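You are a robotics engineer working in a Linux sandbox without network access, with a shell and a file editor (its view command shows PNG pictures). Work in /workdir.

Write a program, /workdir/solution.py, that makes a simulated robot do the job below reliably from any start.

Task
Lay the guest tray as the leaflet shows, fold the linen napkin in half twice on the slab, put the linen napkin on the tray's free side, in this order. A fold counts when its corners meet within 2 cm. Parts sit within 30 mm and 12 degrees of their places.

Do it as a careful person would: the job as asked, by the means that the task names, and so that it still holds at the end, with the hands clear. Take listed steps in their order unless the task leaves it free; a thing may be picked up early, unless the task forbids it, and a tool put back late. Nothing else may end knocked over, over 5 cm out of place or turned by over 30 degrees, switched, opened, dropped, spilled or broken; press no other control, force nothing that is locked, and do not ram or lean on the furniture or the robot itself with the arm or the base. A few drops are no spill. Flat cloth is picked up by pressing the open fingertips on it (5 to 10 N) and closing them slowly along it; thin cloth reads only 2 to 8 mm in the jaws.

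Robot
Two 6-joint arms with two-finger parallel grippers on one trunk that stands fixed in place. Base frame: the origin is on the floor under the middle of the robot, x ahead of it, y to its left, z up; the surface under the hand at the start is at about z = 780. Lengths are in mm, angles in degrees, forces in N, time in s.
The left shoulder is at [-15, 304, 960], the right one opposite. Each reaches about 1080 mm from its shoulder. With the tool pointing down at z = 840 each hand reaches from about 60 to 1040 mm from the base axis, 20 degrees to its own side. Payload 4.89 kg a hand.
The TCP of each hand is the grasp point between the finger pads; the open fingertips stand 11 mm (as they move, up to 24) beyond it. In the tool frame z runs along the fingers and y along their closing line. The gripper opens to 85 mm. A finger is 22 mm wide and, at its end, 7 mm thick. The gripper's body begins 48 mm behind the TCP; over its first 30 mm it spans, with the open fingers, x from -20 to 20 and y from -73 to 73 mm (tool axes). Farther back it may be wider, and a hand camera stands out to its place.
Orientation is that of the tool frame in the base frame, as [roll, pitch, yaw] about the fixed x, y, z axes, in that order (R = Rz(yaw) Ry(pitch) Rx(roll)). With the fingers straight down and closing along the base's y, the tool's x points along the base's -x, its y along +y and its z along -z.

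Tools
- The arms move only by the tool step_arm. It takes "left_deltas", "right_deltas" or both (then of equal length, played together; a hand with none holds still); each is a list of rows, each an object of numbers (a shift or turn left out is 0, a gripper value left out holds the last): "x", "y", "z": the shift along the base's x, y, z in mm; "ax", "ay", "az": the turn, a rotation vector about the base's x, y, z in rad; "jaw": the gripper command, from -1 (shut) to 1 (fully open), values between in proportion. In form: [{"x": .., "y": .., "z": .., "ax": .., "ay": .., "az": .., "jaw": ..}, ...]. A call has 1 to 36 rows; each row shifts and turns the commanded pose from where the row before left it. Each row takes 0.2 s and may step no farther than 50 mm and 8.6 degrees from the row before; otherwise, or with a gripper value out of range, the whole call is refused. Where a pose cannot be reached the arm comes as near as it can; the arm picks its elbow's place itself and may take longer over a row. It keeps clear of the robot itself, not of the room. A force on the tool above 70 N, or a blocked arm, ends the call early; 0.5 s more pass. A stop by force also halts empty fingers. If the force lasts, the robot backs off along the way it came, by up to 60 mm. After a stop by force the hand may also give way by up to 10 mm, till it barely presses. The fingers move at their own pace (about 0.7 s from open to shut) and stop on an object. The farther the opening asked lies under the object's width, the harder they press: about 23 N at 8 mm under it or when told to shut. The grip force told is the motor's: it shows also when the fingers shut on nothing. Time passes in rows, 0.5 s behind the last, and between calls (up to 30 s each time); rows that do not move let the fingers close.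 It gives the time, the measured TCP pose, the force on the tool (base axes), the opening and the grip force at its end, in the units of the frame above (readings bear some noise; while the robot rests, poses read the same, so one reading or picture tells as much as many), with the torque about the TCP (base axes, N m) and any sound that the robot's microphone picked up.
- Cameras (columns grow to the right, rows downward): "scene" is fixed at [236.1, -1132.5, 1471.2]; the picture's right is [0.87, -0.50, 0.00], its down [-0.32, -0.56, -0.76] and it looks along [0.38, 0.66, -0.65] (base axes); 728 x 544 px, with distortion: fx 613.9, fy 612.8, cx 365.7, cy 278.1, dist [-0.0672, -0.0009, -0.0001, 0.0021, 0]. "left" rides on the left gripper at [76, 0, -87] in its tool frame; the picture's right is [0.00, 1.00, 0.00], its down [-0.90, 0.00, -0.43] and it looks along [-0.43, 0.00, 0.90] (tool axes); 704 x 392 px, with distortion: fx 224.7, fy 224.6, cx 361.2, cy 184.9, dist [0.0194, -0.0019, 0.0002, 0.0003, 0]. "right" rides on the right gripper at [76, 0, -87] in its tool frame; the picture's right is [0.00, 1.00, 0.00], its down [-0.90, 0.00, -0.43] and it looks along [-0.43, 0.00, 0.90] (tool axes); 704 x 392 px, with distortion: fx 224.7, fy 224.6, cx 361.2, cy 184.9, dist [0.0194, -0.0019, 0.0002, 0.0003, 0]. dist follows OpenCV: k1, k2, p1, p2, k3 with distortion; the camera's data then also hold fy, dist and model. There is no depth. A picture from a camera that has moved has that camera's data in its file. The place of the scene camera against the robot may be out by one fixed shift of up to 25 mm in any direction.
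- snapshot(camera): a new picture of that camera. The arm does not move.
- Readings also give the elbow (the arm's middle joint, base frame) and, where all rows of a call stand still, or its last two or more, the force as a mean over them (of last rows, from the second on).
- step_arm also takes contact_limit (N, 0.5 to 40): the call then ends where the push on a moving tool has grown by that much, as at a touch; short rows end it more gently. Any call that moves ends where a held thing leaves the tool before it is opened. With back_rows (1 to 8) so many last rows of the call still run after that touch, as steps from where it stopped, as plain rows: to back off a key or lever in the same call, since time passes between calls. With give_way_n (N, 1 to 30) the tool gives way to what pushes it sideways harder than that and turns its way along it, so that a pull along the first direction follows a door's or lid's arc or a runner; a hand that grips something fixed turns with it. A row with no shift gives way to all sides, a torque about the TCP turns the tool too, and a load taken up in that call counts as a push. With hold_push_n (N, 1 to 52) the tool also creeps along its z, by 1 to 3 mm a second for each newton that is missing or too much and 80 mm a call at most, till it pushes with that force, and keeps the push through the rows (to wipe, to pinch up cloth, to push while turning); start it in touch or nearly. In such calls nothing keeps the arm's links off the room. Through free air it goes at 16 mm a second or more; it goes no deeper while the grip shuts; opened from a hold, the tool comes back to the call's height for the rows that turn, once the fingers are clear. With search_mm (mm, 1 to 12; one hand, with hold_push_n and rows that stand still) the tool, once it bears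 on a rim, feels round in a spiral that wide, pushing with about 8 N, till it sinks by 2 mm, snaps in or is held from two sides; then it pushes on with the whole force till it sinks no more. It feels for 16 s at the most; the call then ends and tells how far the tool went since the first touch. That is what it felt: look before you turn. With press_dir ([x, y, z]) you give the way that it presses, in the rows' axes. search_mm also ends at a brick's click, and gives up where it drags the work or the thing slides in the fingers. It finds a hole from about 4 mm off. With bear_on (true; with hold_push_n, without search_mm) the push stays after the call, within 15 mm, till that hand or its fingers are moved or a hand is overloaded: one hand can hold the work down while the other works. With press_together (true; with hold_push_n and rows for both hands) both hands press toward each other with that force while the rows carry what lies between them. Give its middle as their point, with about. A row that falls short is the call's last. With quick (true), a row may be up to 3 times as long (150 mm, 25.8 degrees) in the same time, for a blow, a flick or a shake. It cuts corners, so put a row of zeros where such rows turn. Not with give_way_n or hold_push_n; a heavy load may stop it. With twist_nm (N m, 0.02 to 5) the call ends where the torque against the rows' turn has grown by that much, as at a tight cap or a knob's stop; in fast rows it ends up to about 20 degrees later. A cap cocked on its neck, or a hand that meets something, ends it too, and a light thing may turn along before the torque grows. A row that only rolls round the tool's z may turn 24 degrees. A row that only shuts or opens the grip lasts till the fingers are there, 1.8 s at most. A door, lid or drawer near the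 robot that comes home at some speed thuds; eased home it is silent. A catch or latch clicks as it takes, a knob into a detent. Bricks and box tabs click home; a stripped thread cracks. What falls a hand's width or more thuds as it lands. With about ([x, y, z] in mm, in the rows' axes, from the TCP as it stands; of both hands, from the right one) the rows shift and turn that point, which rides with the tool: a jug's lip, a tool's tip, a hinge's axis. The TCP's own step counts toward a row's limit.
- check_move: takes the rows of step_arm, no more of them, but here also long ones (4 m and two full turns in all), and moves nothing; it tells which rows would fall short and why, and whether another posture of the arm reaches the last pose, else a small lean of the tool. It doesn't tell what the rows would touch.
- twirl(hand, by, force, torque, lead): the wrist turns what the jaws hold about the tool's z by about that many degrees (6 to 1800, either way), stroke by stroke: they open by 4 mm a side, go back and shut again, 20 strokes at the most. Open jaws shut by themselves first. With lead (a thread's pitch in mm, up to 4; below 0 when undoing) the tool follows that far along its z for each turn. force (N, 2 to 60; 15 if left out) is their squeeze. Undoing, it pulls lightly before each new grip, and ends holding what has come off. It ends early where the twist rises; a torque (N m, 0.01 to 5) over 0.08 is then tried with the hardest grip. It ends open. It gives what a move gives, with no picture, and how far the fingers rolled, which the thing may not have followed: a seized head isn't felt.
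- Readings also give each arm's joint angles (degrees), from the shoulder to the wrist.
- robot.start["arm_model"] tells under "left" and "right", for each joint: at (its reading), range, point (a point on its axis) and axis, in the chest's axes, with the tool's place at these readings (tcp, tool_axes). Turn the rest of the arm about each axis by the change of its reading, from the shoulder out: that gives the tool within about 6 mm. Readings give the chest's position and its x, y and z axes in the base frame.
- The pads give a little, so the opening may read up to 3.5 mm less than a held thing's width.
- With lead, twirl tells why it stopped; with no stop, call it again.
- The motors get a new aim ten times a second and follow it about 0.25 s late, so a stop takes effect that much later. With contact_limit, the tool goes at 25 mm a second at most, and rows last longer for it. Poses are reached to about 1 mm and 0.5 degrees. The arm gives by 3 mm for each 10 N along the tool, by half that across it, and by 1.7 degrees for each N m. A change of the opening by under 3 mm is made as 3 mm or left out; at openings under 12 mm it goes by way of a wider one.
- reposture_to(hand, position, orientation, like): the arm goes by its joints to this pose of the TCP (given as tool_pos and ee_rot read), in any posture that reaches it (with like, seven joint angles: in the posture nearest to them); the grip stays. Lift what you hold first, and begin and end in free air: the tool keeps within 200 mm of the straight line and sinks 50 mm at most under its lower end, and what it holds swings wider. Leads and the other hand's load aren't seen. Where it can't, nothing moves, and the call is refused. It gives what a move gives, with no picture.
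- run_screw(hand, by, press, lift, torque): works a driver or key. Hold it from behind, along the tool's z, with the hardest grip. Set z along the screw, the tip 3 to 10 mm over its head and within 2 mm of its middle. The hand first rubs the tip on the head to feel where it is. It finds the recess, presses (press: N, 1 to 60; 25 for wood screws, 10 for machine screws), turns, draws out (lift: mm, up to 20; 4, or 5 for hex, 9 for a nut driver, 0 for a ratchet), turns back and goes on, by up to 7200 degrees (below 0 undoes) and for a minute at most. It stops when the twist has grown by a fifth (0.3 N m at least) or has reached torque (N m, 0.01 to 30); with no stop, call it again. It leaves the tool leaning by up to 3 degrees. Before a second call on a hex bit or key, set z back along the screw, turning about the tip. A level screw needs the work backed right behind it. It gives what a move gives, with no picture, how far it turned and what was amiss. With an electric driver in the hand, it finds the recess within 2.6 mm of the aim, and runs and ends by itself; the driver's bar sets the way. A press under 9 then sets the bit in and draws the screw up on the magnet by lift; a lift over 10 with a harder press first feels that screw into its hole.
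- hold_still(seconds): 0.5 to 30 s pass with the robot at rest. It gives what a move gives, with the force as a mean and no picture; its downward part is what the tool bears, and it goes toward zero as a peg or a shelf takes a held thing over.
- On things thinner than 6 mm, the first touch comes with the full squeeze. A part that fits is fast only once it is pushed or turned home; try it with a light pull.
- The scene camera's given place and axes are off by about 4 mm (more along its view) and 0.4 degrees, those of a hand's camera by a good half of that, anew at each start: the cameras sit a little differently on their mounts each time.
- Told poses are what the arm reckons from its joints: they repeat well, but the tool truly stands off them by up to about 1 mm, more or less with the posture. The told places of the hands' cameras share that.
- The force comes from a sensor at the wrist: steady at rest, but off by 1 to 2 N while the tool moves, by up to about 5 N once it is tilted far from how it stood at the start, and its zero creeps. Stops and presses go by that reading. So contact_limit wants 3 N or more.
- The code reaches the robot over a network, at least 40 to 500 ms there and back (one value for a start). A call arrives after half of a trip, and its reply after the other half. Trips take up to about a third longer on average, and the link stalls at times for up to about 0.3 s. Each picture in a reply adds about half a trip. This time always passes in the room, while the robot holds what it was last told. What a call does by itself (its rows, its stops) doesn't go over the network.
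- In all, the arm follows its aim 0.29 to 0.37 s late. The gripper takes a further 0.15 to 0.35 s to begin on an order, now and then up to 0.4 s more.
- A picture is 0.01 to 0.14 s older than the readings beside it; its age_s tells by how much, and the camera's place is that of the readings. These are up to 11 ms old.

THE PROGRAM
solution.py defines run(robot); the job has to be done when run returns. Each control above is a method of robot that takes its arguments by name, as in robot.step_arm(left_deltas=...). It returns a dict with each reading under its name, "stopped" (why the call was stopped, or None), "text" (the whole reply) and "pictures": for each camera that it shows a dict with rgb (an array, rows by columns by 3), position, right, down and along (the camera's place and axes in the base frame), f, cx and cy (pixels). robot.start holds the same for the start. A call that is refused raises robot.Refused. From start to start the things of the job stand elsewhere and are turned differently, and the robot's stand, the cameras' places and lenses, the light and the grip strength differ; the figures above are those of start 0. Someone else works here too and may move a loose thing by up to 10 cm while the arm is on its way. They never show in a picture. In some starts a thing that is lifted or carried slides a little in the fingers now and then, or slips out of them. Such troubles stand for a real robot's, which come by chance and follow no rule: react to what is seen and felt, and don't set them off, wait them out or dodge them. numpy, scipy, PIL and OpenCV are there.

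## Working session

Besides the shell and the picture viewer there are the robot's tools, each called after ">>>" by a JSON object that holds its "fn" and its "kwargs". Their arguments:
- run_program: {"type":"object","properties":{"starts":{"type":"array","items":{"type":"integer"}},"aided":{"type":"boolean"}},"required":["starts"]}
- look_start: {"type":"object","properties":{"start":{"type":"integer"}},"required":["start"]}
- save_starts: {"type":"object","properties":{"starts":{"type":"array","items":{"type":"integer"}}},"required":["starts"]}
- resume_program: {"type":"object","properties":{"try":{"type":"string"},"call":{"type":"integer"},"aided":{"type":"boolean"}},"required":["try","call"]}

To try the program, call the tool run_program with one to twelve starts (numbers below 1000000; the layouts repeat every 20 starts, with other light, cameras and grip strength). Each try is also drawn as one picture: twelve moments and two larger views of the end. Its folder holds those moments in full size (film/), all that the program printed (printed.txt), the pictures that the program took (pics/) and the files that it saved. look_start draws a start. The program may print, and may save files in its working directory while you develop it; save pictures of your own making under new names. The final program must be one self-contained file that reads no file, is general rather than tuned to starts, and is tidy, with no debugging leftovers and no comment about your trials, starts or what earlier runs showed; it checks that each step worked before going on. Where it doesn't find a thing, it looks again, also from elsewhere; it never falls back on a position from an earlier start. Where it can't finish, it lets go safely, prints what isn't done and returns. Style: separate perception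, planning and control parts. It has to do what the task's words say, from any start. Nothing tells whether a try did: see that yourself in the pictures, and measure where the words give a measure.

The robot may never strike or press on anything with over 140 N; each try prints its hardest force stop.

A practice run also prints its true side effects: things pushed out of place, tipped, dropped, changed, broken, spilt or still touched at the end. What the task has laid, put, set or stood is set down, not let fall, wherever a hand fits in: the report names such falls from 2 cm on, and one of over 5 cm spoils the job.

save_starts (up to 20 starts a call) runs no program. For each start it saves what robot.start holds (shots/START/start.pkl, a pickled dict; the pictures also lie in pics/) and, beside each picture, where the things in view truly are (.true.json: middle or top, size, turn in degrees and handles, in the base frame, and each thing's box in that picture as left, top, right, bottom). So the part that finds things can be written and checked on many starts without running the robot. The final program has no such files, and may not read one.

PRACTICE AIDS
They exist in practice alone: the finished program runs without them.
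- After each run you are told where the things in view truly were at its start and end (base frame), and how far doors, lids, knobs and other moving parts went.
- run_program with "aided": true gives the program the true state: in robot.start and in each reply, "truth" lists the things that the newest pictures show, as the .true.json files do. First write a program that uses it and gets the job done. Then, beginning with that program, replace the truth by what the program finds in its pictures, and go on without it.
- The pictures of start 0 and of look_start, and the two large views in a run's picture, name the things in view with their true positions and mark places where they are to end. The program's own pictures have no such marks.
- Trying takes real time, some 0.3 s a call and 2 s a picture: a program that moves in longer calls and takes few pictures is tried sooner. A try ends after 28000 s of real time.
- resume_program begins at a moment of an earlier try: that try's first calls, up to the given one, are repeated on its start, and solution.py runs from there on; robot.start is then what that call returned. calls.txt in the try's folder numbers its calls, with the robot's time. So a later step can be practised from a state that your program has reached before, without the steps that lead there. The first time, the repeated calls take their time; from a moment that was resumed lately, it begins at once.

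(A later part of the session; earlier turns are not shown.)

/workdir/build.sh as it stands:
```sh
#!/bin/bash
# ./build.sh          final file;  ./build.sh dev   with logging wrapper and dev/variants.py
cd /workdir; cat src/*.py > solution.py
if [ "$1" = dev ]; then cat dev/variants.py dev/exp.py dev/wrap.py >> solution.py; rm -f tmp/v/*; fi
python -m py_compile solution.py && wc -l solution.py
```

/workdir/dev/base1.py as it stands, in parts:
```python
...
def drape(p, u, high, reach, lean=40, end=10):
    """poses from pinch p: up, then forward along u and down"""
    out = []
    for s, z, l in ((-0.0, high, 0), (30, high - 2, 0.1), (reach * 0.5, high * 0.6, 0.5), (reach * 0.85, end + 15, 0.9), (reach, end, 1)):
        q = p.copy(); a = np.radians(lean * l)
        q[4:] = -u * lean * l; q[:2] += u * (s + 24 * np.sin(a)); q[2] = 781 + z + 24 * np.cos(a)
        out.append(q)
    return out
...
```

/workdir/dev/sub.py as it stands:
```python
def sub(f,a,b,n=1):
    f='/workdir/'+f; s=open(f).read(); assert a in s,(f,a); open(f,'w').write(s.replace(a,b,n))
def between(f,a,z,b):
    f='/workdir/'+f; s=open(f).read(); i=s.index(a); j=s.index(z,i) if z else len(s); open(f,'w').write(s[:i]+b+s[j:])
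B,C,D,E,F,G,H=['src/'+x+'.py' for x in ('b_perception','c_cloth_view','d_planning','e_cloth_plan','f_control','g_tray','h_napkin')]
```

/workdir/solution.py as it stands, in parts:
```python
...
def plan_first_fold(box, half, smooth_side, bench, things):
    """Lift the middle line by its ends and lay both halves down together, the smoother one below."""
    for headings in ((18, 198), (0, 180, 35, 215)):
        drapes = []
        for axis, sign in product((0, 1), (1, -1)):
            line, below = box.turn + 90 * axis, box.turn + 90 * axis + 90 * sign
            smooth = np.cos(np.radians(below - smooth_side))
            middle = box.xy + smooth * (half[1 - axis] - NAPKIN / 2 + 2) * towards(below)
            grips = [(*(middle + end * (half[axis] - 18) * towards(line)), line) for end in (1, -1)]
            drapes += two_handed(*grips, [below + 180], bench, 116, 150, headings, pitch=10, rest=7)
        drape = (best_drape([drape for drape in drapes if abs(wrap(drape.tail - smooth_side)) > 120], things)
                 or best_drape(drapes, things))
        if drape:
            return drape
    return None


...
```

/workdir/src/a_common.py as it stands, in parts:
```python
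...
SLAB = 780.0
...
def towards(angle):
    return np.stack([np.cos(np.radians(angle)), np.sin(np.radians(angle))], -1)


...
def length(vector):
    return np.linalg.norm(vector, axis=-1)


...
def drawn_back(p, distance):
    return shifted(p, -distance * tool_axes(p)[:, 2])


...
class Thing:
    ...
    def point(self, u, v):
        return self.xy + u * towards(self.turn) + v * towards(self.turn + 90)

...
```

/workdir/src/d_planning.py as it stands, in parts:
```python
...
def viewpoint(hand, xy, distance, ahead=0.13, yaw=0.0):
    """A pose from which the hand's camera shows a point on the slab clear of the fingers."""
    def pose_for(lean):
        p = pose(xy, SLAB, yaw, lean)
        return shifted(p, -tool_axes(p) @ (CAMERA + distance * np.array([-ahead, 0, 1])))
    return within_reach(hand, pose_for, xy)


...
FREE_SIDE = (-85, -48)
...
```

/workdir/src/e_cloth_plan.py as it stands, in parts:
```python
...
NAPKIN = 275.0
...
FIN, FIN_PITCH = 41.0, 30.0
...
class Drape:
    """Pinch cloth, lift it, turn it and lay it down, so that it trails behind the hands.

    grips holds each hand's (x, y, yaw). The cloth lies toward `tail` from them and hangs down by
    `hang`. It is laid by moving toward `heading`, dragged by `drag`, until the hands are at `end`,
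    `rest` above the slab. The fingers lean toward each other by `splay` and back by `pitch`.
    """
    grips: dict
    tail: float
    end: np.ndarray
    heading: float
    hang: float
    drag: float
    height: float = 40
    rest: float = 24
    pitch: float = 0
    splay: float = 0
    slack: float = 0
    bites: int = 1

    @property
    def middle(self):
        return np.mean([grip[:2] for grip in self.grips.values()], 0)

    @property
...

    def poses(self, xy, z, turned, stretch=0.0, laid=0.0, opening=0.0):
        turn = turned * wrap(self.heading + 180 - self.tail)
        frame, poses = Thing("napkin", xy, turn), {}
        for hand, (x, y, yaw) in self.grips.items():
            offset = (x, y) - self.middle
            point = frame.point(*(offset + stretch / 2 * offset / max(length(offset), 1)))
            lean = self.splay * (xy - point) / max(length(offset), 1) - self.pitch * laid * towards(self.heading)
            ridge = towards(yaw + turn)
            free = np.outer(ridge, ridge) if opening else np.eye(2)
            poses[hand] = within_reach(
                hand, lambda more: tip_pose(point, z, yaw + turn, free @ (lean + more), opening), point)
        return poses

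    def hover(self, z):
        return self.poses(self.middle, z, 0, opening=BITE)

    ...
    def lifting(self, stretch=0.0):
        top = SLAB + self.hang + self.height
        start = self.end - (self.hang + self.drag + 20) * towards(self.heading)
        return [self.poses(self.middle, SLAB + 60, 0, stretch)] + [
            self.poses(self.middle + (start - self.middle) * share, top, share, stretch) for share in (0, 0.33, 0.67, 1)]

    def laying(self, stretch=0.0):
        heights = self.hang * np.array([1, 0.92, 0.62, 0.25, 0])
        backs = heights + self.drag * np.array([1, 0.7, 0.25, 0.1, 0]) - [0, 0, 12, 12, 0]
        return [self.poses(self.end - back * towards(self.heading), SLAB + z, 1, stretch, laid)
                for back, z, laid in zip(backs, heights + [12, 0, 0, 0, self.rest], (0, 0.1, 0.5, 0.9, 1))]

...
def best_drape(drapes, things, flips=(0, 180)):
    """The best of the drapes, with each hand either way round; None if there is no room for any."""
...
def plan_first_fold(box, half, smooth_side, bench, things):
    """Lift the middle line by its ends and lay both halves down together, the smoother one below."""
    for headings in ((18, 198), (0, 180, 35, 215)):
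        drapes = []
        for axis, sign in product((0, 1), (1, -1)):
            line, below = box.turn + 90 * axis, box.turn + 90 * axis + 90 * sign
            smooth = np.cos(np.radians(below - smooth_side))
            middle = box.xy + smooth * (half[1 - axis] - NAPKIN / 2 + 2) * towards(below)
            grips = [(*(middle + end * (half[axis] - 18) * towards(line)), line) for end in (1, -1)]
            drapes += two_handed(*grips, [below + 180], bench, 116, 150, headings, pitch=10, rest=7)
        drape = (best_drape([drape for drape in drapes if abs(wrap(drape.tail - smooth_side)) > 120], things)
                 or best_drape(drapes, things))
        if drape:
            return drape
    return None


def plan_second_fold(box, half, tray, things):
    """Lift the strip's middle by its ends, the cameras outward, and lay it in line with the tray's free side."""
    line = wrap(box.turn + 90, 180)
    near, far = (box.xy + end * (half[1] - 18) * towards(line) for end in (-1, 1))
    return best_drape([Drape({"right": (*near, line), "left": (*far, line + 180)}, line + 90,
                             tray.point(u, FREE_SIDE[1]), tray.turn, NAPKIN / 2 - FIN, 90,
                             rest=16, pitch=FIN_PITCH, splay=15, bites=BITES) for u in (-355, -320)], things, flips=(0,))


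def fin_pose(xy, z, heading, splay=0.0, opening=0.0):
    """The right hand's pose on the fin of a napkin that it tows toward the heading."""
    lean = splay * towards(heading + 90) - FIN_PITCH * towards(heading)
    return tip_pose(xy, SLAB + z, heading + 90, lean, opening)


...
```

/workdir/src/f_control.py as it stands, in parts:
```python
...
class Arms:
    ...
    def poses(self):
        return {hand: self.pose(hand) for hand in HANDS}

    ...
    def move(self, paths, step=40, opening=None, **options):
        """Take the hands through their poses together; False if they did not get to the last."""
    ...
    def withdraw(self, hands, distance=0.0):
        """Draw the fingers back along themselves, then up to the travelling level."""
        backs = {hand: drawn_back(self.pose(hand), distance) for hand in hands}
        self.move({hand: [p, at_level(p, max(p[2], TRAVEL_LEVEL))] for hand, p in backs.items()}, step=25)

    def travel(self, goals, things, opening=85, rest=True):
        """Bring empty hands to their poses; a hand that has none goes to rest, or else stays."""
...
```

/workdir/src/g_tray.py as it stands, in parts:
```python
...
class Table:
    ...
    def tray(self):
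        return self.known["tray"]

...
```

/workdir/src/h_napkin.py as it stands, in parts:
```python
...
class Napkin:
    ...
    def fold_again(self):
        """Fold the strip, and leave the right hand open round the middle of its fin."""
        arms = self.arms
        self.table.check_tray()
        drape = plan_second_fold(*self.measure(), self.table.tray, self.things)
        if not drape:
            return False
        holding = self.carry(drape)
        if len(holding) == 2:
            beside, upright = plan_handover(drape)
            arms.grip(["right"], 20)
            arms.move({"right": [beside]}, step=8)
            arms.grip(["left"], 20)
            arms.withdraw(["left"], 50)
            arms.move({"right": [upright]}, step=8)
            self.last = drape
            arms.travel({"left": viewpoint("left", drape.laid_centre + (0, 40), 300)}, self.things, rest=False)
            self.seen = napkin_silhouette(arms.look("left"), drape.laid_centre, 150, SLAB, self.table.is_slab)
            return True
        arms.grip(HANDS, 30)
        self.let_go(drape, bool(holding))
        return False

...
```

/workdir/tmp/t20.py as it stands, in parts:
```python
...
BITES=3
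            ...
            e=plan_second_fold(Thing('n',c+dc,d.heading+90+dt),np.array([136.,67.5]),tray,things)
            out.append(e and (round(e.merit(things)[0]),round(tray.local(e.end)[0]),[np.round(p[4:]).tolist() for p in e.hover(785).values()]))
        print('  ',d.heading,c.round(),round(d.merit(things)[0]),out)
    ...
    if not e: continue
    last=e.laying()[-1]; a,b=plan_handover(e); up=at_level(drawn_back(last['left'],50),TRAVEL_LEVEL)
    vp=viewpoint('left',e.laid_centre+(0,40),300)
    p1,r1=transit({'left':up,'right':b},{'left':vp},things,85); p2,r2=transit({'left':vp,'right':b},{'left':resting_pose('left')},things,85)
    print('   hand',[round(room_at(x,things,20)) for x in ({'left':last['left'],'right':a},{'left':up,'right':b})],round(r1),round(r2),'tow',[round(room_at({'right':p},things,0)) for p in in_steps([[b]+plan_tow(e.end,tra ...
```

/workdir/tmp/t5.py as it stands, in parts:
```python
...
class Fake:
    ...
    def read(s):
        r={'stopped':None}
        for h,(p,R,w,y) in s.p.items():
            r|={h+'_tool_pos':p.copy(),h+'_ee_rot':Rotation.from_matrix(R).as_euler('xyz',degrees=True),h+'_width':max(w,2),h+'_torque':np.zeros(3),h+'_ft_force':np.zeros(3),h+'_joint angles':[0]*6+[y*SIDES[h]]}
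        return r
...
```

```bash
cd /workdir && python - <<'E'
exec(open('/workdir/dev/sub.py').read())
sub(E,'''    `rest` above the slab. The fingers lean toward each other by `splay` and back by `pitch`.''','''    `rest` above the slab. The fingers lean toward each other by `splay`, and back by the two
    `pitches`, at the beginning and at the end of the laying.''')
sub(E,"    pitch: float = 0\n","    pitches: tuple = (0, 0)\n")
sub(E,"stretch=0.0, laid=0.0, opening=0.0):","stretch=0.0, pitch=0.0, opening=0.0):")
sub(E,"- self.pitch * laid * towards(self.heading)","- pitch * towards(self.heading)")
sub(E,'''            self.poses(self.middle + (start - self.middle) * share, top, share, stretch) for share in (0, 0.33, 0.67, 1)]''','''            self.poses(self.middle + (start - self.middle) * share, top, share, stretch, share * self.pitches[0])
            for share in (0, 0.33, 0.67, 1)]''')
sub(E,'''        return [self.poses(self.end - back * towards(self.heading), SLAB + z, 1, stretch, laid)
                for back, z, laid in zip(backs, heights + [12, 0, 0, 0, self.rest], (0, 0.1, 0.5, 0.9, 1))]''','''        pitches = np.interp((0, 0.1, 0.5, 0.9, 1), (0, 1), self.pitches)
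        return [self.poses(self.end - back * towards(self.heading), SLAB + z, 1, stretch, pitch)
                for back, z, pitch in zip(backs, heights + [12, 0, 0, 0, self.rest], pitches)]''')
sub(E,"headings, pitch=10, rest=7)","headings, pitches=(0, 10), rest=7)")
between(E,"    return best_drape([Drape({\"right\": (*near","def fin_pose",'''    drapes = [Drape({"right": (*near, line), "left": (*far, line + 180)}, line + 90, tray.point(u, FREE_SIDE[1] + v),
                    tray.turn + askew, NAPKIN / 2 - FIN, drag, rest=16, pitches=(FIN_PITCH,) * 2, splay=15, bites=BITES)
              for u, v, askew, drag in ((-345, 0, 0, 90), (-320, 0, 0, 70), (-320, 10, 8, 60), (-320, 20, 16, 60))]
    return next(filter(None, (best_drape([drape], things, flips=(0,)) for drape in drapes)), None)


''')
sub(H,'''            arms.withdraw(["left"], 50)
            arms.move({"right": [upright]}, step=8)
            self.last = drape
            arms.travel({"left": viewpoint("left", drape.laid_centre + (0, 40), 300)}, self.things, rest=False)
''','''            arms.withdraw(["left"], 90)
            arms.travel({"left": viewpoint("left", drape.laid_centre + (0, 40), 300)}, self.things, rest=False)
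            arms.move({"right": [upright]}, step=8)
            self.last = drape
''')
s=open('/workdir/tmp/t20.py').read().replace("drawn_back(last['left'],50),TRAVEL","drawn_back(last['left'],90),TRAVEL").replace("{'left':up,'right':b}","{'left':up,'right':a}").replace("[np.round(p[4:]).tolist() for p in e.hover(785).values()]","e.drag,round(max(length(p[4:]-q) for w in e.laying() for p,q in zip(w.values(),[(15,30),(-15,30)])))")
open('/workdir/tmp/t20.py','w').write(s)
E
python tmp/t20.py
```

```text
(400, -260)
   18 [573. 197.] 19 [(20, -345, 90, 0), (20, -345, 90, 0), (20, -345, 90, 0)]
   198 [592. 203.] 13 [(20, -345, 90, 0), (20, -345, 90, 0), (20, -345, 90, 0)]
   hand [13, 26] 26 39 tow [40, 43, 39, 27, 28, 14, 14, 14, 20, 39, 28, 18, 10] [15. 30.] [-15.  30.]
(400, -210)
   18 [573. 247.] 19 [(20, -345, 90, 0), (13, -345, 90, 0), (20, -345, 90, 0)]
   198 [592. 253.] 12 [(20, -345, 90, 0), None, (20, -345, 90, 0)]
   hand [13, 26] 26 39 tow [40, 43, 39, 27, 28, 14, 14, 14, 20, 44, 44, 30, 10] [15. 30.] [-15.  30.]
(500, -210)
   18 [573. 247.] 20 [(16, -345, 90, 0), (12, -345, 90, 0), (16, -345, 90, 0)]
   198 [592. 253.] 15 [(16, -345, 90, 0), None, (16, -345, 90, 0)]
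   hand [13, 26] 26 39 tow [40, 43, 39, 27, 28, 14, 14, 14, 20, 44, 44, 30, 10] [15. 30.] [-15.  30.]
(603, -210)
   18 [666. 247.] 20 [(16, -345, 90, 0), (13, -345, 90, 0), (18, -345, 90, 0)]
   18 [666. 247.] 20 [(16, -345, 90, 0), (13, -345, 90, 0), (18, -345, 90, 0)]
   hand [13, 26] 26 39 tow [40, 43, 39, 27, 28, 14, 14, 14, 20, 44, 44, 30, 10] [15. 30.] [-15.  30.]
(603, -409)
   18 [666.  48.] 12 [(12, -345, 90, 0), (12, -345, 90, 0), (12, -345, 90, 0)]
   198 [685.  54.] 12 [(12, -345, 90, 0), (12, -345, 90, 0), (12, -345, 90, 0)]
   hand [12, -36] 8 12 tow [40, 43, 39, 27, 28, 14, 14, 14, 20, 44, 44, 30, 10] [15. 30.] [-15.  30.]
(400, -410)
   18 [573.  47.] 12 [(12, -345, 90, 8), (12, -345, 90, 8), (12, -345, 90, 8)]
   198 [592.  53.] 12 [(12, -345, 90, 8), (12, -345, 90, 8), (12, -345, 90, 8)]
   hand [6, 6] 6 12 tow [40, 43, 39, 27, 28, 14, 14, 14, 20, 23, 21, 22, 10] [10.5 23.4] [-15.  30.]
(437, -347)
   18 [573. 110.] 20 [(20, -345, 90, 0), (20, -345, 90, 0), (20, -345, 90, 0)]
   198 [592. 116.] 13 [(20, -345, 90, 0), (20, -345, 90, 0), (20, -345, 90, 0)]
   hand [13, 23] 25 27 tow [40, 43, 39, 27, 28, 14, 14, 14, 20, 44, 44, 30, 10] [15. 30.] [-15.  30.]
```

```bash
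cd /workdir && python - <<'E'
exec(open('/workdir/dev/sub.py').read())
sub(H,'arms.withdraw(["left"], 90)','arms.withdraw(["left"], 50)')
sub(E,"((18, 198), (0, 180, 35, 215))","((22, 202), (8, 188, 35, 215))")
sub('tmp/t20.py',"drawn_back(last['left'],90)","drawn_back(last['left'],50)")
E
python tmp/t20.py | cut -c1-110; ./build.sh dev; python -m pyflakes solution.py 2>/dev/null | head
```

```text
(400, -260)
   22 [573. 196.] 19 [(20, -345, 90, 0), (20, -345, 90, 0), (20, -345, 90, 0)]
   202 [592. 204.] 13 [(20, -345, 90, 0), (20, -345, 90, 0), (20, -345, 90, 0)]
   hand [13, 26] 26 39 tow [40, 43, 39, 27, 28, 14, 14, 14, 20, 39, 28, 18, 10] [15. 30.] [-15.  30.]
(400, -210)
   22 [573. 246.] 19 [(20, -345, 90, 0), (17, -345, 90, 0), (20, -345, 90, 0)]
   202 [592. 254.] 18 [(20, -345, 90, 0), (16, -345, 90, 0), (20, -345, 90, 0)]
   hand [13, 26] 26 39 tow [40, 43, 39, 27, 28, 14, 14, 14, 20, 44, 44, 30, 10] [15. 30.] [-15.  30.]
(500, -210)
   22 [573. 246.] 20 [(16, -345, 90, 0), (15, -345, 90, 0), (16, -345, 90, 0)]
   202 [592. 254.] 18 [(16, -345, 90, 0), (14, -345, 90, 0), (16, -345, 90, 0)]
   hand [13, 26] 26 39 tow [40, 43, 39, 27, 28, 14, 14, 14, 20, 44, 44, 30, 10] [15. 30.] [-15.  30.]
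(603, -210)
   22 [666. 246.] 20 [(18, -345, 90, 0), (13, -345, 90, 0), (18, -345, 90, 0)]
   22 [666. 246.] 20 [(18, -345, 90, 0), (13, -345, 90, 0), (18, -345, 90, 0)]
   hand [13, 26] 26 39 tow [40, 43, 39, 27, 28, 14, 14, 14, 20, 44, 44, 30, 10] [15. 30.] [-15.  30.]
(603, -409)
   22 [666.  47.] 12 [(12, -345, 90, 0), (12, -345, 90, 0), (12, -345, 90, 0)]
   202 [685.  55.] 12 [(12, -345, 90, 0), (12, -345, 90, 0), (12, -345, 90, 0)]
   hand [12, -15] 12 12 tow [40, 43, 39, 27, 28, 14, 14, 14, 20, 44, 44, 30, 10] [15. 30.] [-15.  30.]
(400, -410)
   22 [573.  46.] 12 [(12, -345, 90, 8), (12, -345, 90, 8), (12, -345, 90, 8)]
   202 [592.  54.] 12 [(12, -345, 90, 8), (12, -345, 90, 8), (12, -345, 90, 8)]
   hand [6, 6] 6 12 tow [40, 43, 39, 27, 28, 14, 14, 14, 20, 23, 21, 22, 10] [10.5 23.4] [-15.  30.]
(437, -347)
   22 [573. 109.] 20 [(20, -345, 90, 0), (20, -345, 90, 0), (20, -345, 90, 0)]
   202 [592. 117.] 13 [(20, -345, 90, 0), (20, -345, 90, 0), (20, -345, 90, 0)]
   hand [13, 24] 26 27 tow [40, 43, 39, 27, 28, 14, 14, 14, 20, 44, 44, 30, 10] [15. 30.] [-15.  30.]
1528 solution.py
```

>>> {"fn": "run_program", "kwargs": {"starts": [72,73,74,75,76,77,78,79,80,81,82,83], "aided": true}}

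```text
start 72: the program ran to its end; ended at 406 s after 163 calls; force stops 0; side effects: none; picture: runs/059_start72/film.png
truly, at the start (base frame, mm): guest tray middle [553.0, -246.0, 792.0], turned -88.0 degrees; teacup middle [728.0, -561.0, 811.0], turned -149.0 degrees; teacup middle [620.0, 65.0, 811.0], turned -4.0 degrees; creamer middle [762.0, -368.0, 813.0], turned -80.0 degrees; tea saucer middle [441.0, 87.0, 791.0], turned -82.0 degrees; wrapped tea cake middle [759.0, -276.0, 791.0], turned -71.0 degrees; wrapped rice cake middle [752.0, -194.0, 791.0], turned -103.0 degrees; linen napkin middle [472.0, -698.0, 797.0], its own corners [[512.0, -693.0, 782.0], [492.0, -789.0, 789.0], [532.0, -675.0, 789.0], [480.0, -579.0, 781.0]], 25% lying open; slab top [870.0, -150.0, 780.0], turned -90.0 degrees; tray's free side top [502.0, -163.0, 782.0], turned -88.0 degrees
truly, at the end (base frame, mm): guest tray middle [553.0, -246.0, 792.0], turned -88.0 degrees; teacup middle [728.0, -561.0, 811.0], turned -149.0 degrees; teacup middle [632.0, -137.0, 814.0], turned 95.0 degrees; creamer middle [762.0, -368.0, 813.0], turned -80.0 degrees; tea saucer middle [501.0, -337.0, 794.0], turned -82.0 degrees; wrapped tea cake middle [759.0, -276.0, 791.0], turned -71.0 degrees; wrapped rice cake middle [752.0, -194.0, 791.0], turned -103.0 degrees; linen napkin middle [492.0, -160.0, 786.0], its own corners [[420.0, -101.0, 784.0], [426.0, -97.0, 786.0], [426.0, -94.0, 788.0], [436.0, -93.0, 789.0]], 27% lying open; slab top [870.0, -150.0, 780.0], turned -90.0 degrees; tray's free side top [502.0, -163.0, 782.0], turned -88.0 degrees; large cup middle [689.0, 558.0, 814.0], turned 58.0 degrees

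start 73: the program ran to its end; ended at 352 s after 140 calls; force stops 0; side effects: none; picture: runs/059_start73/film.png
truly, at the start (base frame, mm): guest tray middle [423.0, -254.0, 792.0], turned -91.0 degrees; teacup middle [682.0, -530.0, 811.0], turned 30.0 degrees; teacup middle [584.0, 78.0, 811.0], turned -141.0 degrees; creamer middle [673.0, -397.0, 813.0], turned -97.0 degrees; tea saucer middle [376.0, 71.0, 791.0], turned -99.0 degrees; wrapped tea cake middle [650.0, -278.0, 791.0], turned -77.0 degrees; wrapped rice cake middle [647.0, -212.0, 791.0], turned -85.0 degrees; linen napkin middle [398.0, -676.0, 796.0], its own corners [[424.0, -671.0, 789.0], [412.0, -775.0, 790.0], [445.0, -648.0, 807.0], [420.0, -561.0, 781.0]], 26% lying open; slab top [770.0, -150.0, 780.0], turned -90.0 degrees; tray's free side top [377.0, -169.0, 782.0], turned -91.0 degrees; tower post middle [530.0, -890.0, 894.0], turned -90.0 degrees
truly, at the end (base frame, mm): guest tray middle [423.0, -254.0, 792.0], turned -91.0 degrees; teacup middle [682.0, -530.0, 811.0], turned 30.0 degrees; teacup middle [512.0, -146.0, 814.0], turned 91.0 degrees; creamer middle [673.0, -397.0, 813.0], turned -97.0 degrees; tea saucer middle [365.0, -339.0, 794.0], turned -98.0 degrees; wrapped tea cake middle [650.0, -278.0, 791.0], turned -77.0 degrees; wrapped rice cake middle [647.0, -212.0, 791.0], turned -85.0 degrees; linen napkin middle [375.0, -155.0, 787.0], its own corners [[435.0, -85.0, 784.0], [443.0, -98.0, 784.0], [432.0, -87.0, 789.0], [439.0, -86.0, 785.0]], 26% lying open; slab top [770.0, -150.0, 780.0], turned -90.0 degrees; tray's free side top [377.0, -169.0, 782.0], turned -91.0 degrees; large cup middle [589.0, 558.0, 814.0], turned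 58.0 degrees; tower post middle [530.0, -890.0, 894.0], turned -90.0 degrees

start 74: the program ran to its end; ended at 370 s after 145 calls; force stops 0; side effects: none; picture: runs/059_start74/film.png
truly, at the start (base frame, mm): guest tray middle [442.0, -304.0, 792.0], turned -95.0 degrees; teacup middle [629.0, -612.0, 811.0], turned -171.0 degrees; teacup middle [569.0, 33.0, 811.0], turned 89.0 degrees; creamer middle [676.0, -427.0, 813.0], turned -93.0 degrees; tea saucer middle [393.0, 28.0, 791.0], turned -168.0 degrees; wrapped tea cake middle [669.0, -317.0, 791.0], turned -74.0 degrees; wrapped rice cake middle [651.0, -230.0, 791.0], turned -105.0 degrees; linen napkin middle [400.0, -723.0, 796.0], its own corners [[408.0, -714.0, 780.0], [394.0, -804.0, 781.0], [443.0, -699.0, 817.0], [447.0, -589.0, 781.0]], 25% lying open; slab top [770.0, -200.0, 780.0], turned -90.0 degrees; tray's free side top [401.0, -215.0, 782.0], turned -95.0 degrees
truly, at the end (base frame, mm): guest tray middle [442.0, -304.0, 792.0], turned -95.0 degrees; teacup middle [629.0, -612.0, 811.0], turned -171.0 degrees; teacup middle [535.0, -204.0, 814.0], turned 86.0 degrees; creamer middle [676.0, -427.0, 813.0], turned -93.0 degrees; tea saucer middle [379.0, -387.0, 794.0], turned -169.0 degrees; wrapped tea cake middle [669.0, -317.0, 791.0], turned -74.0 degrees; wrapped rice cake middle [651.0, -230.0, 791.0], turned -105.0 degrees; linen napkin middle [399.0, -207.0, 787.0], its own corners [[467.0, -145.0, 784.0], [467.0, -159.0, 784.0], [476.0, -152.0, 784.0], [463.0, -133.0, 784.0]], 27% lying open; slab top [770.0, -200.0, 780.0], turned -90.0 degrees; tray's free side top [401.0, -215.0, 782.0], turned -95.0 degrees; large cup middle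 [589.0, 508.0, 814.0], turned 58.0 degrees

start 75: the program ran to its end; ended at 661 s after 266 calls; force stops 0; side effects: none; picture: runs/059_start75/film.png
truly, at the start (base frame, mm): guest tray middle [450.0, -360.0, 792.0], turned -90.0 degrees; teacup middle [662.0, -660.0, 811.0], turned -167.0 degrees; teacup middle [606.0, -30.0, 811.0], turned -50.0 degrees; creamer middle [664.0, -523.0, 813.0], turned -103.0 degrees; tea saucer middle [404.0, 18.0, 791.0], turned -155.0 degrees; wrapped tea cake middle [641.0, -431.0, 791.0], turned -78.0 degrees; wrapped rice cake middle [648.0, -305.0, 791.0], turned -65.0 degrees; linen napkin middle [384.0, -791.0, 795.0], its own corners [[404.0, -777.0, 781.0], [395.0, -880.0, 793.0], [427.0, -880.0, 781.0], [414.0, -658.0, 781.0]], 29% lying open; slab top [770.0, -250.0, 780.0], turned -90.0 degrees; tray's free side top [402.0, -275.0, 782.0], turned -90.0 degrees
truly, at the end (base frame, mm): guest tray middle [450.0, -360.0, 792.0], turned -90.0 degrees; teacup middle [662.0, -660.0, 811.0], turned -167.0 degrees; teacup middle [533.0, -252.0, 814.0], turned 94.0 degrees; creamer middle [664.0, -523.0, 813.0], turned -103.0 degrees; tea saucer middle [394.0, -438.0, 794.0], turned -159.0 degrees; wrapped tea cake middle [641.0, -431.0, 791.0], turned -78.0 degrees; wrapped rice cake middle [648.0, -305.0, 791.0], turned -65.0 degrees; linen napkin middle [394.0, -272.0, 786.0], its own corners [[330.0, -207.0, 791.0], [332.0, -209.0, 785.0], [328.0, -209.0, 799.0], [344.0, -221.0, 786.0]], 25% lying open; tray's free side top [402.0, -275.0, 782.0], turned -90.0 degrees; large cup middle [589.0, 458.0, 814.0], turned 58.0 degrees

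start 76: the program ran to its end; ended at 468 s after 168 calls; force stops 0; side effects: none; picture: runs/059_start76/film.png
truly, at the start (base frame, mm): guest tray middle [579.0, -305.0, 792.0], turned -91.0 degrees; teacup middle [774.0, -620.0, 811.0], turned -161.0 degrees; teacup middle [734.0, -8.0, 811.0], turned -90.0 degrees; creamer middle [784.0, -424.0, 813.0], turned -85.0 degrees; tea saucer middle [514.0, 51.0, 791.0], turned -159.0 degrees; wrapped tea cake middle [771.0, -321.0, 791.0], turned -89.0 degrees; wrapped rice cake middle [788.0, -247.0, 791.0], turned -109.0 degrees; linen napkin middle [582.0, -690.0, 795.0], its own corners [[603.0, -702.0, 781.0], [565.0, -776.0, 781.0], [703.0, -705.0, 781.0], [608.0, -558.0, 781.0]], 30% lying open; slab top [920.0, -200.0, 780.0], turned -90.0 degrees; tray's free side top [532.0, -219.0, 782.0], turned -91.0 degrees
truly, at the end (base frame, mm): guest tray middle [579.0, -305.0, 792.0], turned -91.0 degrees; teacup middle [774.0, -620.0, 811.0], turned -161.0 degrees; teacup middle [667.0, -198.0, 814.0], turned 86.0 degrees; creamer middle [784.0, -424.0, 813.0], turned -85.0 degrees; tea saucer middle [524.0, -393.0, 794.0], turned -159.0 degrees; wrapped tea cake middle [771.0, -321.0, 791.0], turned -89.0 degrees; wrapped rice cake middle [788.0, -247.0, 791.0], turned -109.0 degrees; linen napkin middle [530.0, -215.0, 787.0], its own corners [[588.0, -137.0, 784.0], [577.0, -140.0, 784.0], [596.0, -156.0, 784.0], [591.0, -157.0, 785.0]], 26% lying open; tray's free side top [532.0, -219.0, 782.0], turned -91.0 degrees; large cup middle [739.0, 508.0, 814.0], turned 58.0 degrees

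start 77: the program ran to its end; ended at 535 s after 202 calls; force stops 0; side effects: none; picture: runs/059_start77/film.png
truly, at the start (base frame, mm): guest tray middle [517.0, -289.0, 792.0], turned 90.0 degrees; teacup middle [792.0, -575.0, 811.0], turned -169.0 degrees; teacup middle [664.0, 24.0, 811.0], turned 172.0 degrees; creamer middle [755.0, -437.0, 813.0], turned -102.0 degrees; tea saucer middle [456.0, 56.0, 791.0], turned 4.0 degrees; wrapped tea cake middle [749.0, -360.0, 791.0], turned -85.0 degrees; wrapped rice cake middle [750.0, -236.0, 791.0], turned -124.0 degrees; linen napkin middle [532.0, -724.0, 795.0], its own corners [[559.0, -722.0, 781.0], [536.0, -809.0, 781.0], [528.0, -675.0, 804.0], [583.0, -598.0, 781.0]], 23% lying open; slab top [870.0, -200.0, 780.0], turned -90.0 degrees; tray's free side top [565.0, -373.0, 782.0], turned 90.0 degrees
truly, at the end (base frame, mm): guest tray middle [517.0, -289.0, 792.0], turned 90.0 degrees; teacup middle [792.0, -575.0, 811.0], turned -169.0 degrees; teacup middle [601.0, -181.0, 814.0], turned 90.0 degrees; creamer middle [755.0, -437.0, 813.0], turned -102.0 degrees; tea saucer middle [462.0, -376.0, 794.0], turned 4.0 degrees; wrapped tea cake middle [749.0, -360.0, 791.0], turned -85.0 degrees; wrapped rice cake middle [750.0, -236.0, 791.0], turned -124.0 degrees; linen napkin middle [466.0, -198.0, 786.0], its own corners [[521.0, -124.0, 784.0], [535.0, -141.0, 791.0], [536.0, -142.0, 784.0], [528.0, -135.0, 792.0]], 26% lying open; slab top [870.0, -200.0, 780.0], turned -90.0 degrees; tray's free side top [565.0, -373.0, 782.0], turned 90.0 degrees; large cup middle [689.0, 508.0, 814.0], turned 58.0 degrees

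start 78: the program ran to its end; ended at 385 s after 155 calls; force stops 0; side effects: none; picture: runs/059_start78/film.png
truly, at the start (base frame, mm): guest tray middle [550.0, -410.0, 792.0], turned -90.0 degrees; teacup middle [736.0, -693.0, 811.0], turned 4.0 degrees; teacup middle [691.0, -99.0, 811.0], turned 88.0 degrees; creamer middle [781.0, -527.0, 813.0], turned -98.0 degrees; tea saucer middle [512.0, -33.0, 791.0], turned 64.0 degrees; wrapped tea cake middle [742.0, -445.0, 791.0], turned -99.0 degrees; wrapped rice cake middle [750.0, -350.0, 791.0], turned -87.0 degrees; linen napkin middle [466.0, -808.0, 797.0], its own corners [[482.0, -803.0, 781.0], [461.0, -896.0, 807.0], [534.0, -883.0, 802.0], [496.0, -676.0, 781.0]], 31% lying open; slab top [870.0, -300.0, 780.0], turned -90.0 degrees; tray's free side top [502.0, -325.0, 782.0], turned -90.0 degrees
truly, at the end (base frame, mm): guest tray middle [550.0, -410.0, 792.0], turned -90.0 degrees; teacup middle [736.0, -693.0, 811.0], turned 4.0 degrees; teacup middle [634.0, -303.0, 814.0], turned 91.0 degrees; creamer middle [781.0, -527.0, 813.0], turned -98.0 degrees; tea saucer middle [495.0, -497.0, 794.0], turned 62.0 degrees; wrapped tea cake middle [742.0, -445.0, 791.0], turned -99.0 degrees; wrapped rice cake middle [750.0, -350.0, 791.0], turned -87.0 degrees; linen napkin middle [496.0, -321.0, 786.0], its own corners [[431.0, -258.0, 784.0], [437.0, -253.0, 785.0], [431.0, -252.0, 787.0], [434.0, -256.0, 788.0]], 26% lying open; slab top [870.0, -300.0, 780.0], turned -90.0 degrees; tray's free side top [502.0, -325.0, 782.0], turned -90.0 degrees; large cup middle [689.0, 408.0, 814.0], turned 58.0 degrees

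start 79: the program ran to its end; ended at 447 s after 172 calls; force stops 0; side effects: none; picture: runs/059_start79/film.png
truly, at the start (base frame, mm): guest tray middle [559.0, -271.0, 792.0], turned -92.0 degrees; teacup middle [816.0, -636.0, 811.0], turned 23.0 degrees; teacup middle [675.0, 36.0, 811.0], turned 7.0 degrees; creamer middle [760.0, -450.0, 813.0], turned -90.0 degrees; tea saucer middle [503.0, 74.0, 791.0], turned 9.0 degrees; wrapped tea cake middle [765.0, -357.0, 791.0], turned -67.0 degrees; wrapped rice cake middle [758.0, -216.0, 791.0], turned -84.0 degrees; linen napkin middle [463.0, -717.0, 797.0], its own corners [[480.0, -715.0, 781.0], [433.0, -794.0, 781.0], [509.0, -808.0, 781.0], [509.0, -584.0, 782.0]], 33% lying open; slab top [870.0, -200.0, 780.0], turned -90.0 degrees; tray's free side top [514.0, -185.0, 782.0], turned -92.0 degrees
truly, at the end (base frame, mm): guest tray middle [559.0, -271.0, 792.0], turned -92.0 degrees; teacup middle [816.0, -636.0, 811.0], turned 23.0 degrees; teacup middle [646.0, -165.0, 814.0], turned 89.0 degrees; creamer middle [760.0, -450.0, 813.0], turned -90.0 degrees; tea saucer middle [500.0, -354.0, 794.0], turned 10.0 degrees; wrapped tea cake middle [765.0, -357.0, 791.0], turned -67.0 degrees; wrapped rice cake middle [758.0, -216.0, 791.0], turned -84.0 degrees; linen napkin middle [510.0, -176.0, 787.0], its own corners [[449.0, -112.0, 784.0], [450.0, -106.0, 788.0], [445.0, -108.0, 790.0], [446.0, -116.0, 784.0]], 26% lying open; slab top [870.0, -200.0, 780.0], turned -90.0 degrees; tray's free side top [514.0, -185.0, 782.0], turned -92.0 degrees; large cup middle [689.0, 508.0, 814.0], turned 58.0 degrees

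start 80: the program ran to its end; ended at 416 s after 171 calls; force stops 0; side effects: none; picture: runs/059_start80/film.png
truly, at the start (base frame, mm): guest tray middle [595.0, -399.0, 792.0], turned -89.0 degrees; teacup middle [866.0, -662.0, 811.0], turned 13.0 degrees; teacup middle [725.0, -78.0, 811.0], turned 131.0 degrees; creamer middle [806.0, -544.0, 813.0], turned -88.0 degrees; tea saucer middle [544.0, -22.0, 791.0], turned -5.0 degrees; wrapped tea cake middle [799.0, -426.0, 791.0], turned -103.0 degrees; wrapped rice cake middle [805.0, -322.0, 791.0], turned -96.0 degrees; linen napkin middle [557.0, -848.0, 799.0], its own corners [[562.0, -821.0, 781.0], [519.0, -916.0, 781.0], [532.0, -849.0, 837.0], [575.0, -723.0, 781.0]], 25% lying open; slab top [920.0, -300.0, 780.0], turned -90.0 degrees; tray's free side top [546.0, -315.0, 782.0], turned -89.0 degrees
truly, at the end (base frame, mm): guest tray middle [595.0, -399.0, 792.0], turned -89.0 degrees; teacup middle [866.0, -662.0, 811.0], turned 13.0 degrees; teacup middle [676.0, -291.0, 814.0], turned 93.0 degrees; creamer middle [806.0, -544.0, 813.0], turned -88.0 degrees; tea saucer middle [540.0, -490.0, 794.0], turned -5.0 degrees; wrapped tea cake middle [799.0, -426.0, 791.0], turned -103.0 degrees; wrapped rice cake middle [805.0, -322.0, 791.0], turned -96.0 degrees; linen napkin middle [544.0, -310.0, 786.0], its own corners [[605.0, -245.0, 785.0], [605.0, -246.0, 784.0], [609.0, -245.0, 785.0], [605.0, -240.0, 785.0]], 26% lying open; slab top [920.0, -300.0, 780.0], turned -90.0 degrees; tray's free side top [546.0, -315.0, 782.0], turned -89.0 degrees

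start 81: the program ran to its end; ended at 508 s after 178 calls; force stops 0; side effects: none; picture: runs/059_start81/film.png
truly, at the start (base frame, mm): guest tray middle [400.0, -260.0, 792.0], turned -90.0 degrees; teacup middle [610.0, -557.0, 811.0], turned 80.0 degrees; teacup middle [548.0, 42.0, 811.0], turned 100.0 degrees; creamer middle [621.0, -401.0, 813.0], turned -82.0 degrees; tea saucer middle [361.0, 76.0, 791.0], turned -130.0 degrees; wrapped tea cake middle [595.0, -328.0, 791.0], turned -93.0 degrees; wrapped rice cake middle [602.0, -183.0, 791.0], turned -99.0 degrees; linen napkin middle [341.0, -626.0, 797.0], its own corners [[355.0, -608.0, 781.0], [284.0, -698.0, 781.0], [418.0, -726.0, 781.0], [394.0, -507.0, 781.0]], 34% lying open; slab top [720.0, -150.0, 780.0], turned -90.0 degrees; tray's free side top [352.0, -175.0, 782.0], turned -90.0 degrees; leaflet middle [813.0, -290.0, 913.0], turned -85.0 degrees; tower post middle [480.0, -890.0, 894.0], turned -90.0 degrees
truly, at the end (base frame, mm): guest tray middle [400.0, -260.0, 792.0], turned -90.0 degrees; teacup middle [610.0, -557.0, 811.0], turned 80.0 degrees; teacup middle [486.0, -154.0, 814.0], turned 89.0 degrees; creamer middle [621.0, -401.0, 813.0], turned -82.0 degrees; tea saucer middle [344.0, -345.0, 794.0], turned -130.0 degrees; wrapped tea cake middle [595.0, -328.0, 791.0], turned -93.0 degrees; wrapped rice cake middle [602.0, -183.0, 791.0], turned -99.0 degrees; linen napkin middle [352.0, -163.0, 787.0], its own corners [[421.0, -97.0, 794.0], [425.0, -114.0, 784.0], [421.0, -111.0, 784.0], [408.0, -94.0, 784.0]], 27% lying open; slab top [720.0, -150.0, 780.0], turned -90.0 degrees; tray's free side top [352.0, -175.0, 782.0],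 turned -90.0 degrees; large cup middle [539.0, 558.0, 814.0], turned 58.0 degrees; tower post middle [480.0, -890.0, 894.0], turned -90.0 degrees

start 82: the program ran to its end; ended at 636 s after 206 calls; force stops 0; side effects: none; picture: runs/059_start82/film.png
truly, at the start (base frame, mm): guest tray middle [437.0, -347.0, 792.0], turned -90.0 degrees; teacup middle [696.0, -632.0, 811.0], turned -34.0 degrees; teacup middle [569.0, -28.0, 811.0], turned -29.0 degrees; creamer middle [690.0, -482.0, 813.0], turned -109.0 degrees; tea saucer middle [395.0, 29.0, 791.0], turned -94.0 degrees; wrapped tea cake middle [663.0, -391.0, 791.0], turned -94.0 degrees; wrapped rice cake middle [654.0, -300.0, 791.0], turned -98.0 degrees; linen napkin middle [330.0, -763.0, 796.0], its own corners [[367.0, -757.0, 781.0], [330.0, -845.0, 781.0], [382.0, -753.0, 801.0], [352.0, -623.0, 781.0]], 27% lying open; slab top [770.0, -250.0, 780.0], turned -90.0 degrees; tray's free side top [390.0, -262.0, 782.0], turned -90.0 degrees; leaflet middle [874.0, -268.0, 913.0], turned -95.0 degrees
truly, at the end (base frame, mm): guest tray middle [437.0, -347.0, 792.0], turned -90.0 degrees; teacup middle [696.0, -632.0, 811.0], turned -34.0 degrees; teacup middle [520.0, -238.0, 814.0], turned 93.0 degrees; creamer middle [690.0, -482.0, 813.0], turned -109.0 degrees; tea saucer middle [381.0, -433.0, 794.0], turned -92.0 degrees; wrapped tea cake middle [663.0, -391.0, 791.0], turned -94.0 degrees; wrapped rice cake middle [654.0, -300.0, 791.0], turned -98.0 degrees; linen napkin middle [382.0, -251.0, 787.0], its own corners [[438.0, -178.0, 787.0], [448.0, -191.0, 784.0], [430.0, -173.0, 784.0], [423.0, -173.0, 794.0]], 27% lying open; slab top [770.0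, -250.0, 780.0], turned -90.0 degrees; tray's free side top [390.0, -262.0, 782.0], turned -90.0 degrees; large cup middle [589.0, 458.0, 814.0], turned 58.0 degrees

start 83: the program ran to its end; ended at 394 s after 138 calls; force stops 0; side effects: none; picture: runs/059_start83/film.png
truly, at the start (base frame, mm): guest tray middle [500.0, -210.0, 792.0], turned -90.0 degrees; teacup middle [754.0, -524.0, 811.0], turned -20.0 degrees; teacup middle [637.0, 139.0, 811.0], turned -175.0 degrees; creamer middle [724.0, -338.0, 813.0], turned -72.0 degrees; tea saucer middle [464.0, 150.0, 791.0], turned -92.0 degrees; wrapped tea cake middle [693.0, -261.0, 791.0], turned -104.0 degrees; wrapped rice cake middle [705.0, -176.0, 791.0], turned -112.0 degrees; linen napkin middle [424.0, -621.0, 797.0], its own corners [[438.0, -617.0, 781.0], [397.0, -699.0, 781.0], [471.0, -711.0, 781.0], [480.0, -490.0, 781.0]], 34% lying open; slab top [820.0, -100.0, 780.0], turned -90.0 degrees; tray's free side top [452.0, -125.0, 782.0], turned -90.0 degrees; tower post middle [580.0, -840.0, 894.0], turned -90.0 degrees; tower post middle [580.0, -895.0, 894.0], turned -90.0 degrees
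truly, at the end (base frame, mm): guest tray middle [500.0, -210.0, 792.0], turned -90.0 degrees; teacup middle [754.0, -524.0, 811.0], turned -20.0 degrees; teacup middle [583.0, -101.0, 814.0], turned 95.0 degrees; creamer middle [724.0, -338.0, 813.0], turned -72.0 degrees; tea saucer middle [445.0, -299.0, 794.0], turned -92.0 degrees; wrapped tea cake middle [693.0, -261.0, 791.0], turned -104.0 degrees; wrapped rice cake middle [705.0, -176.0, 791.0], turned -112.0 degrees; linen napkin middle [453.0, -125.0, 786.0], its own corners [[517.0, -59.0, 784.0], [517.0, -60.0, 784.0], [510.0, -58.0, 799.0], [517.0, -55.0, 785.0]], 27% lying open; slab top [820.0, -100.0, 780.0], turned -90.0 degrees; tray's free side top [452.0, -125.0, 782.0], turned -90.0 degrees; large cup middle [639.0, 608.0, 814.0], turned 58.0 degrees; tower post middle [580.0, -840.0, 894.0], turned -90.0 degrees
```

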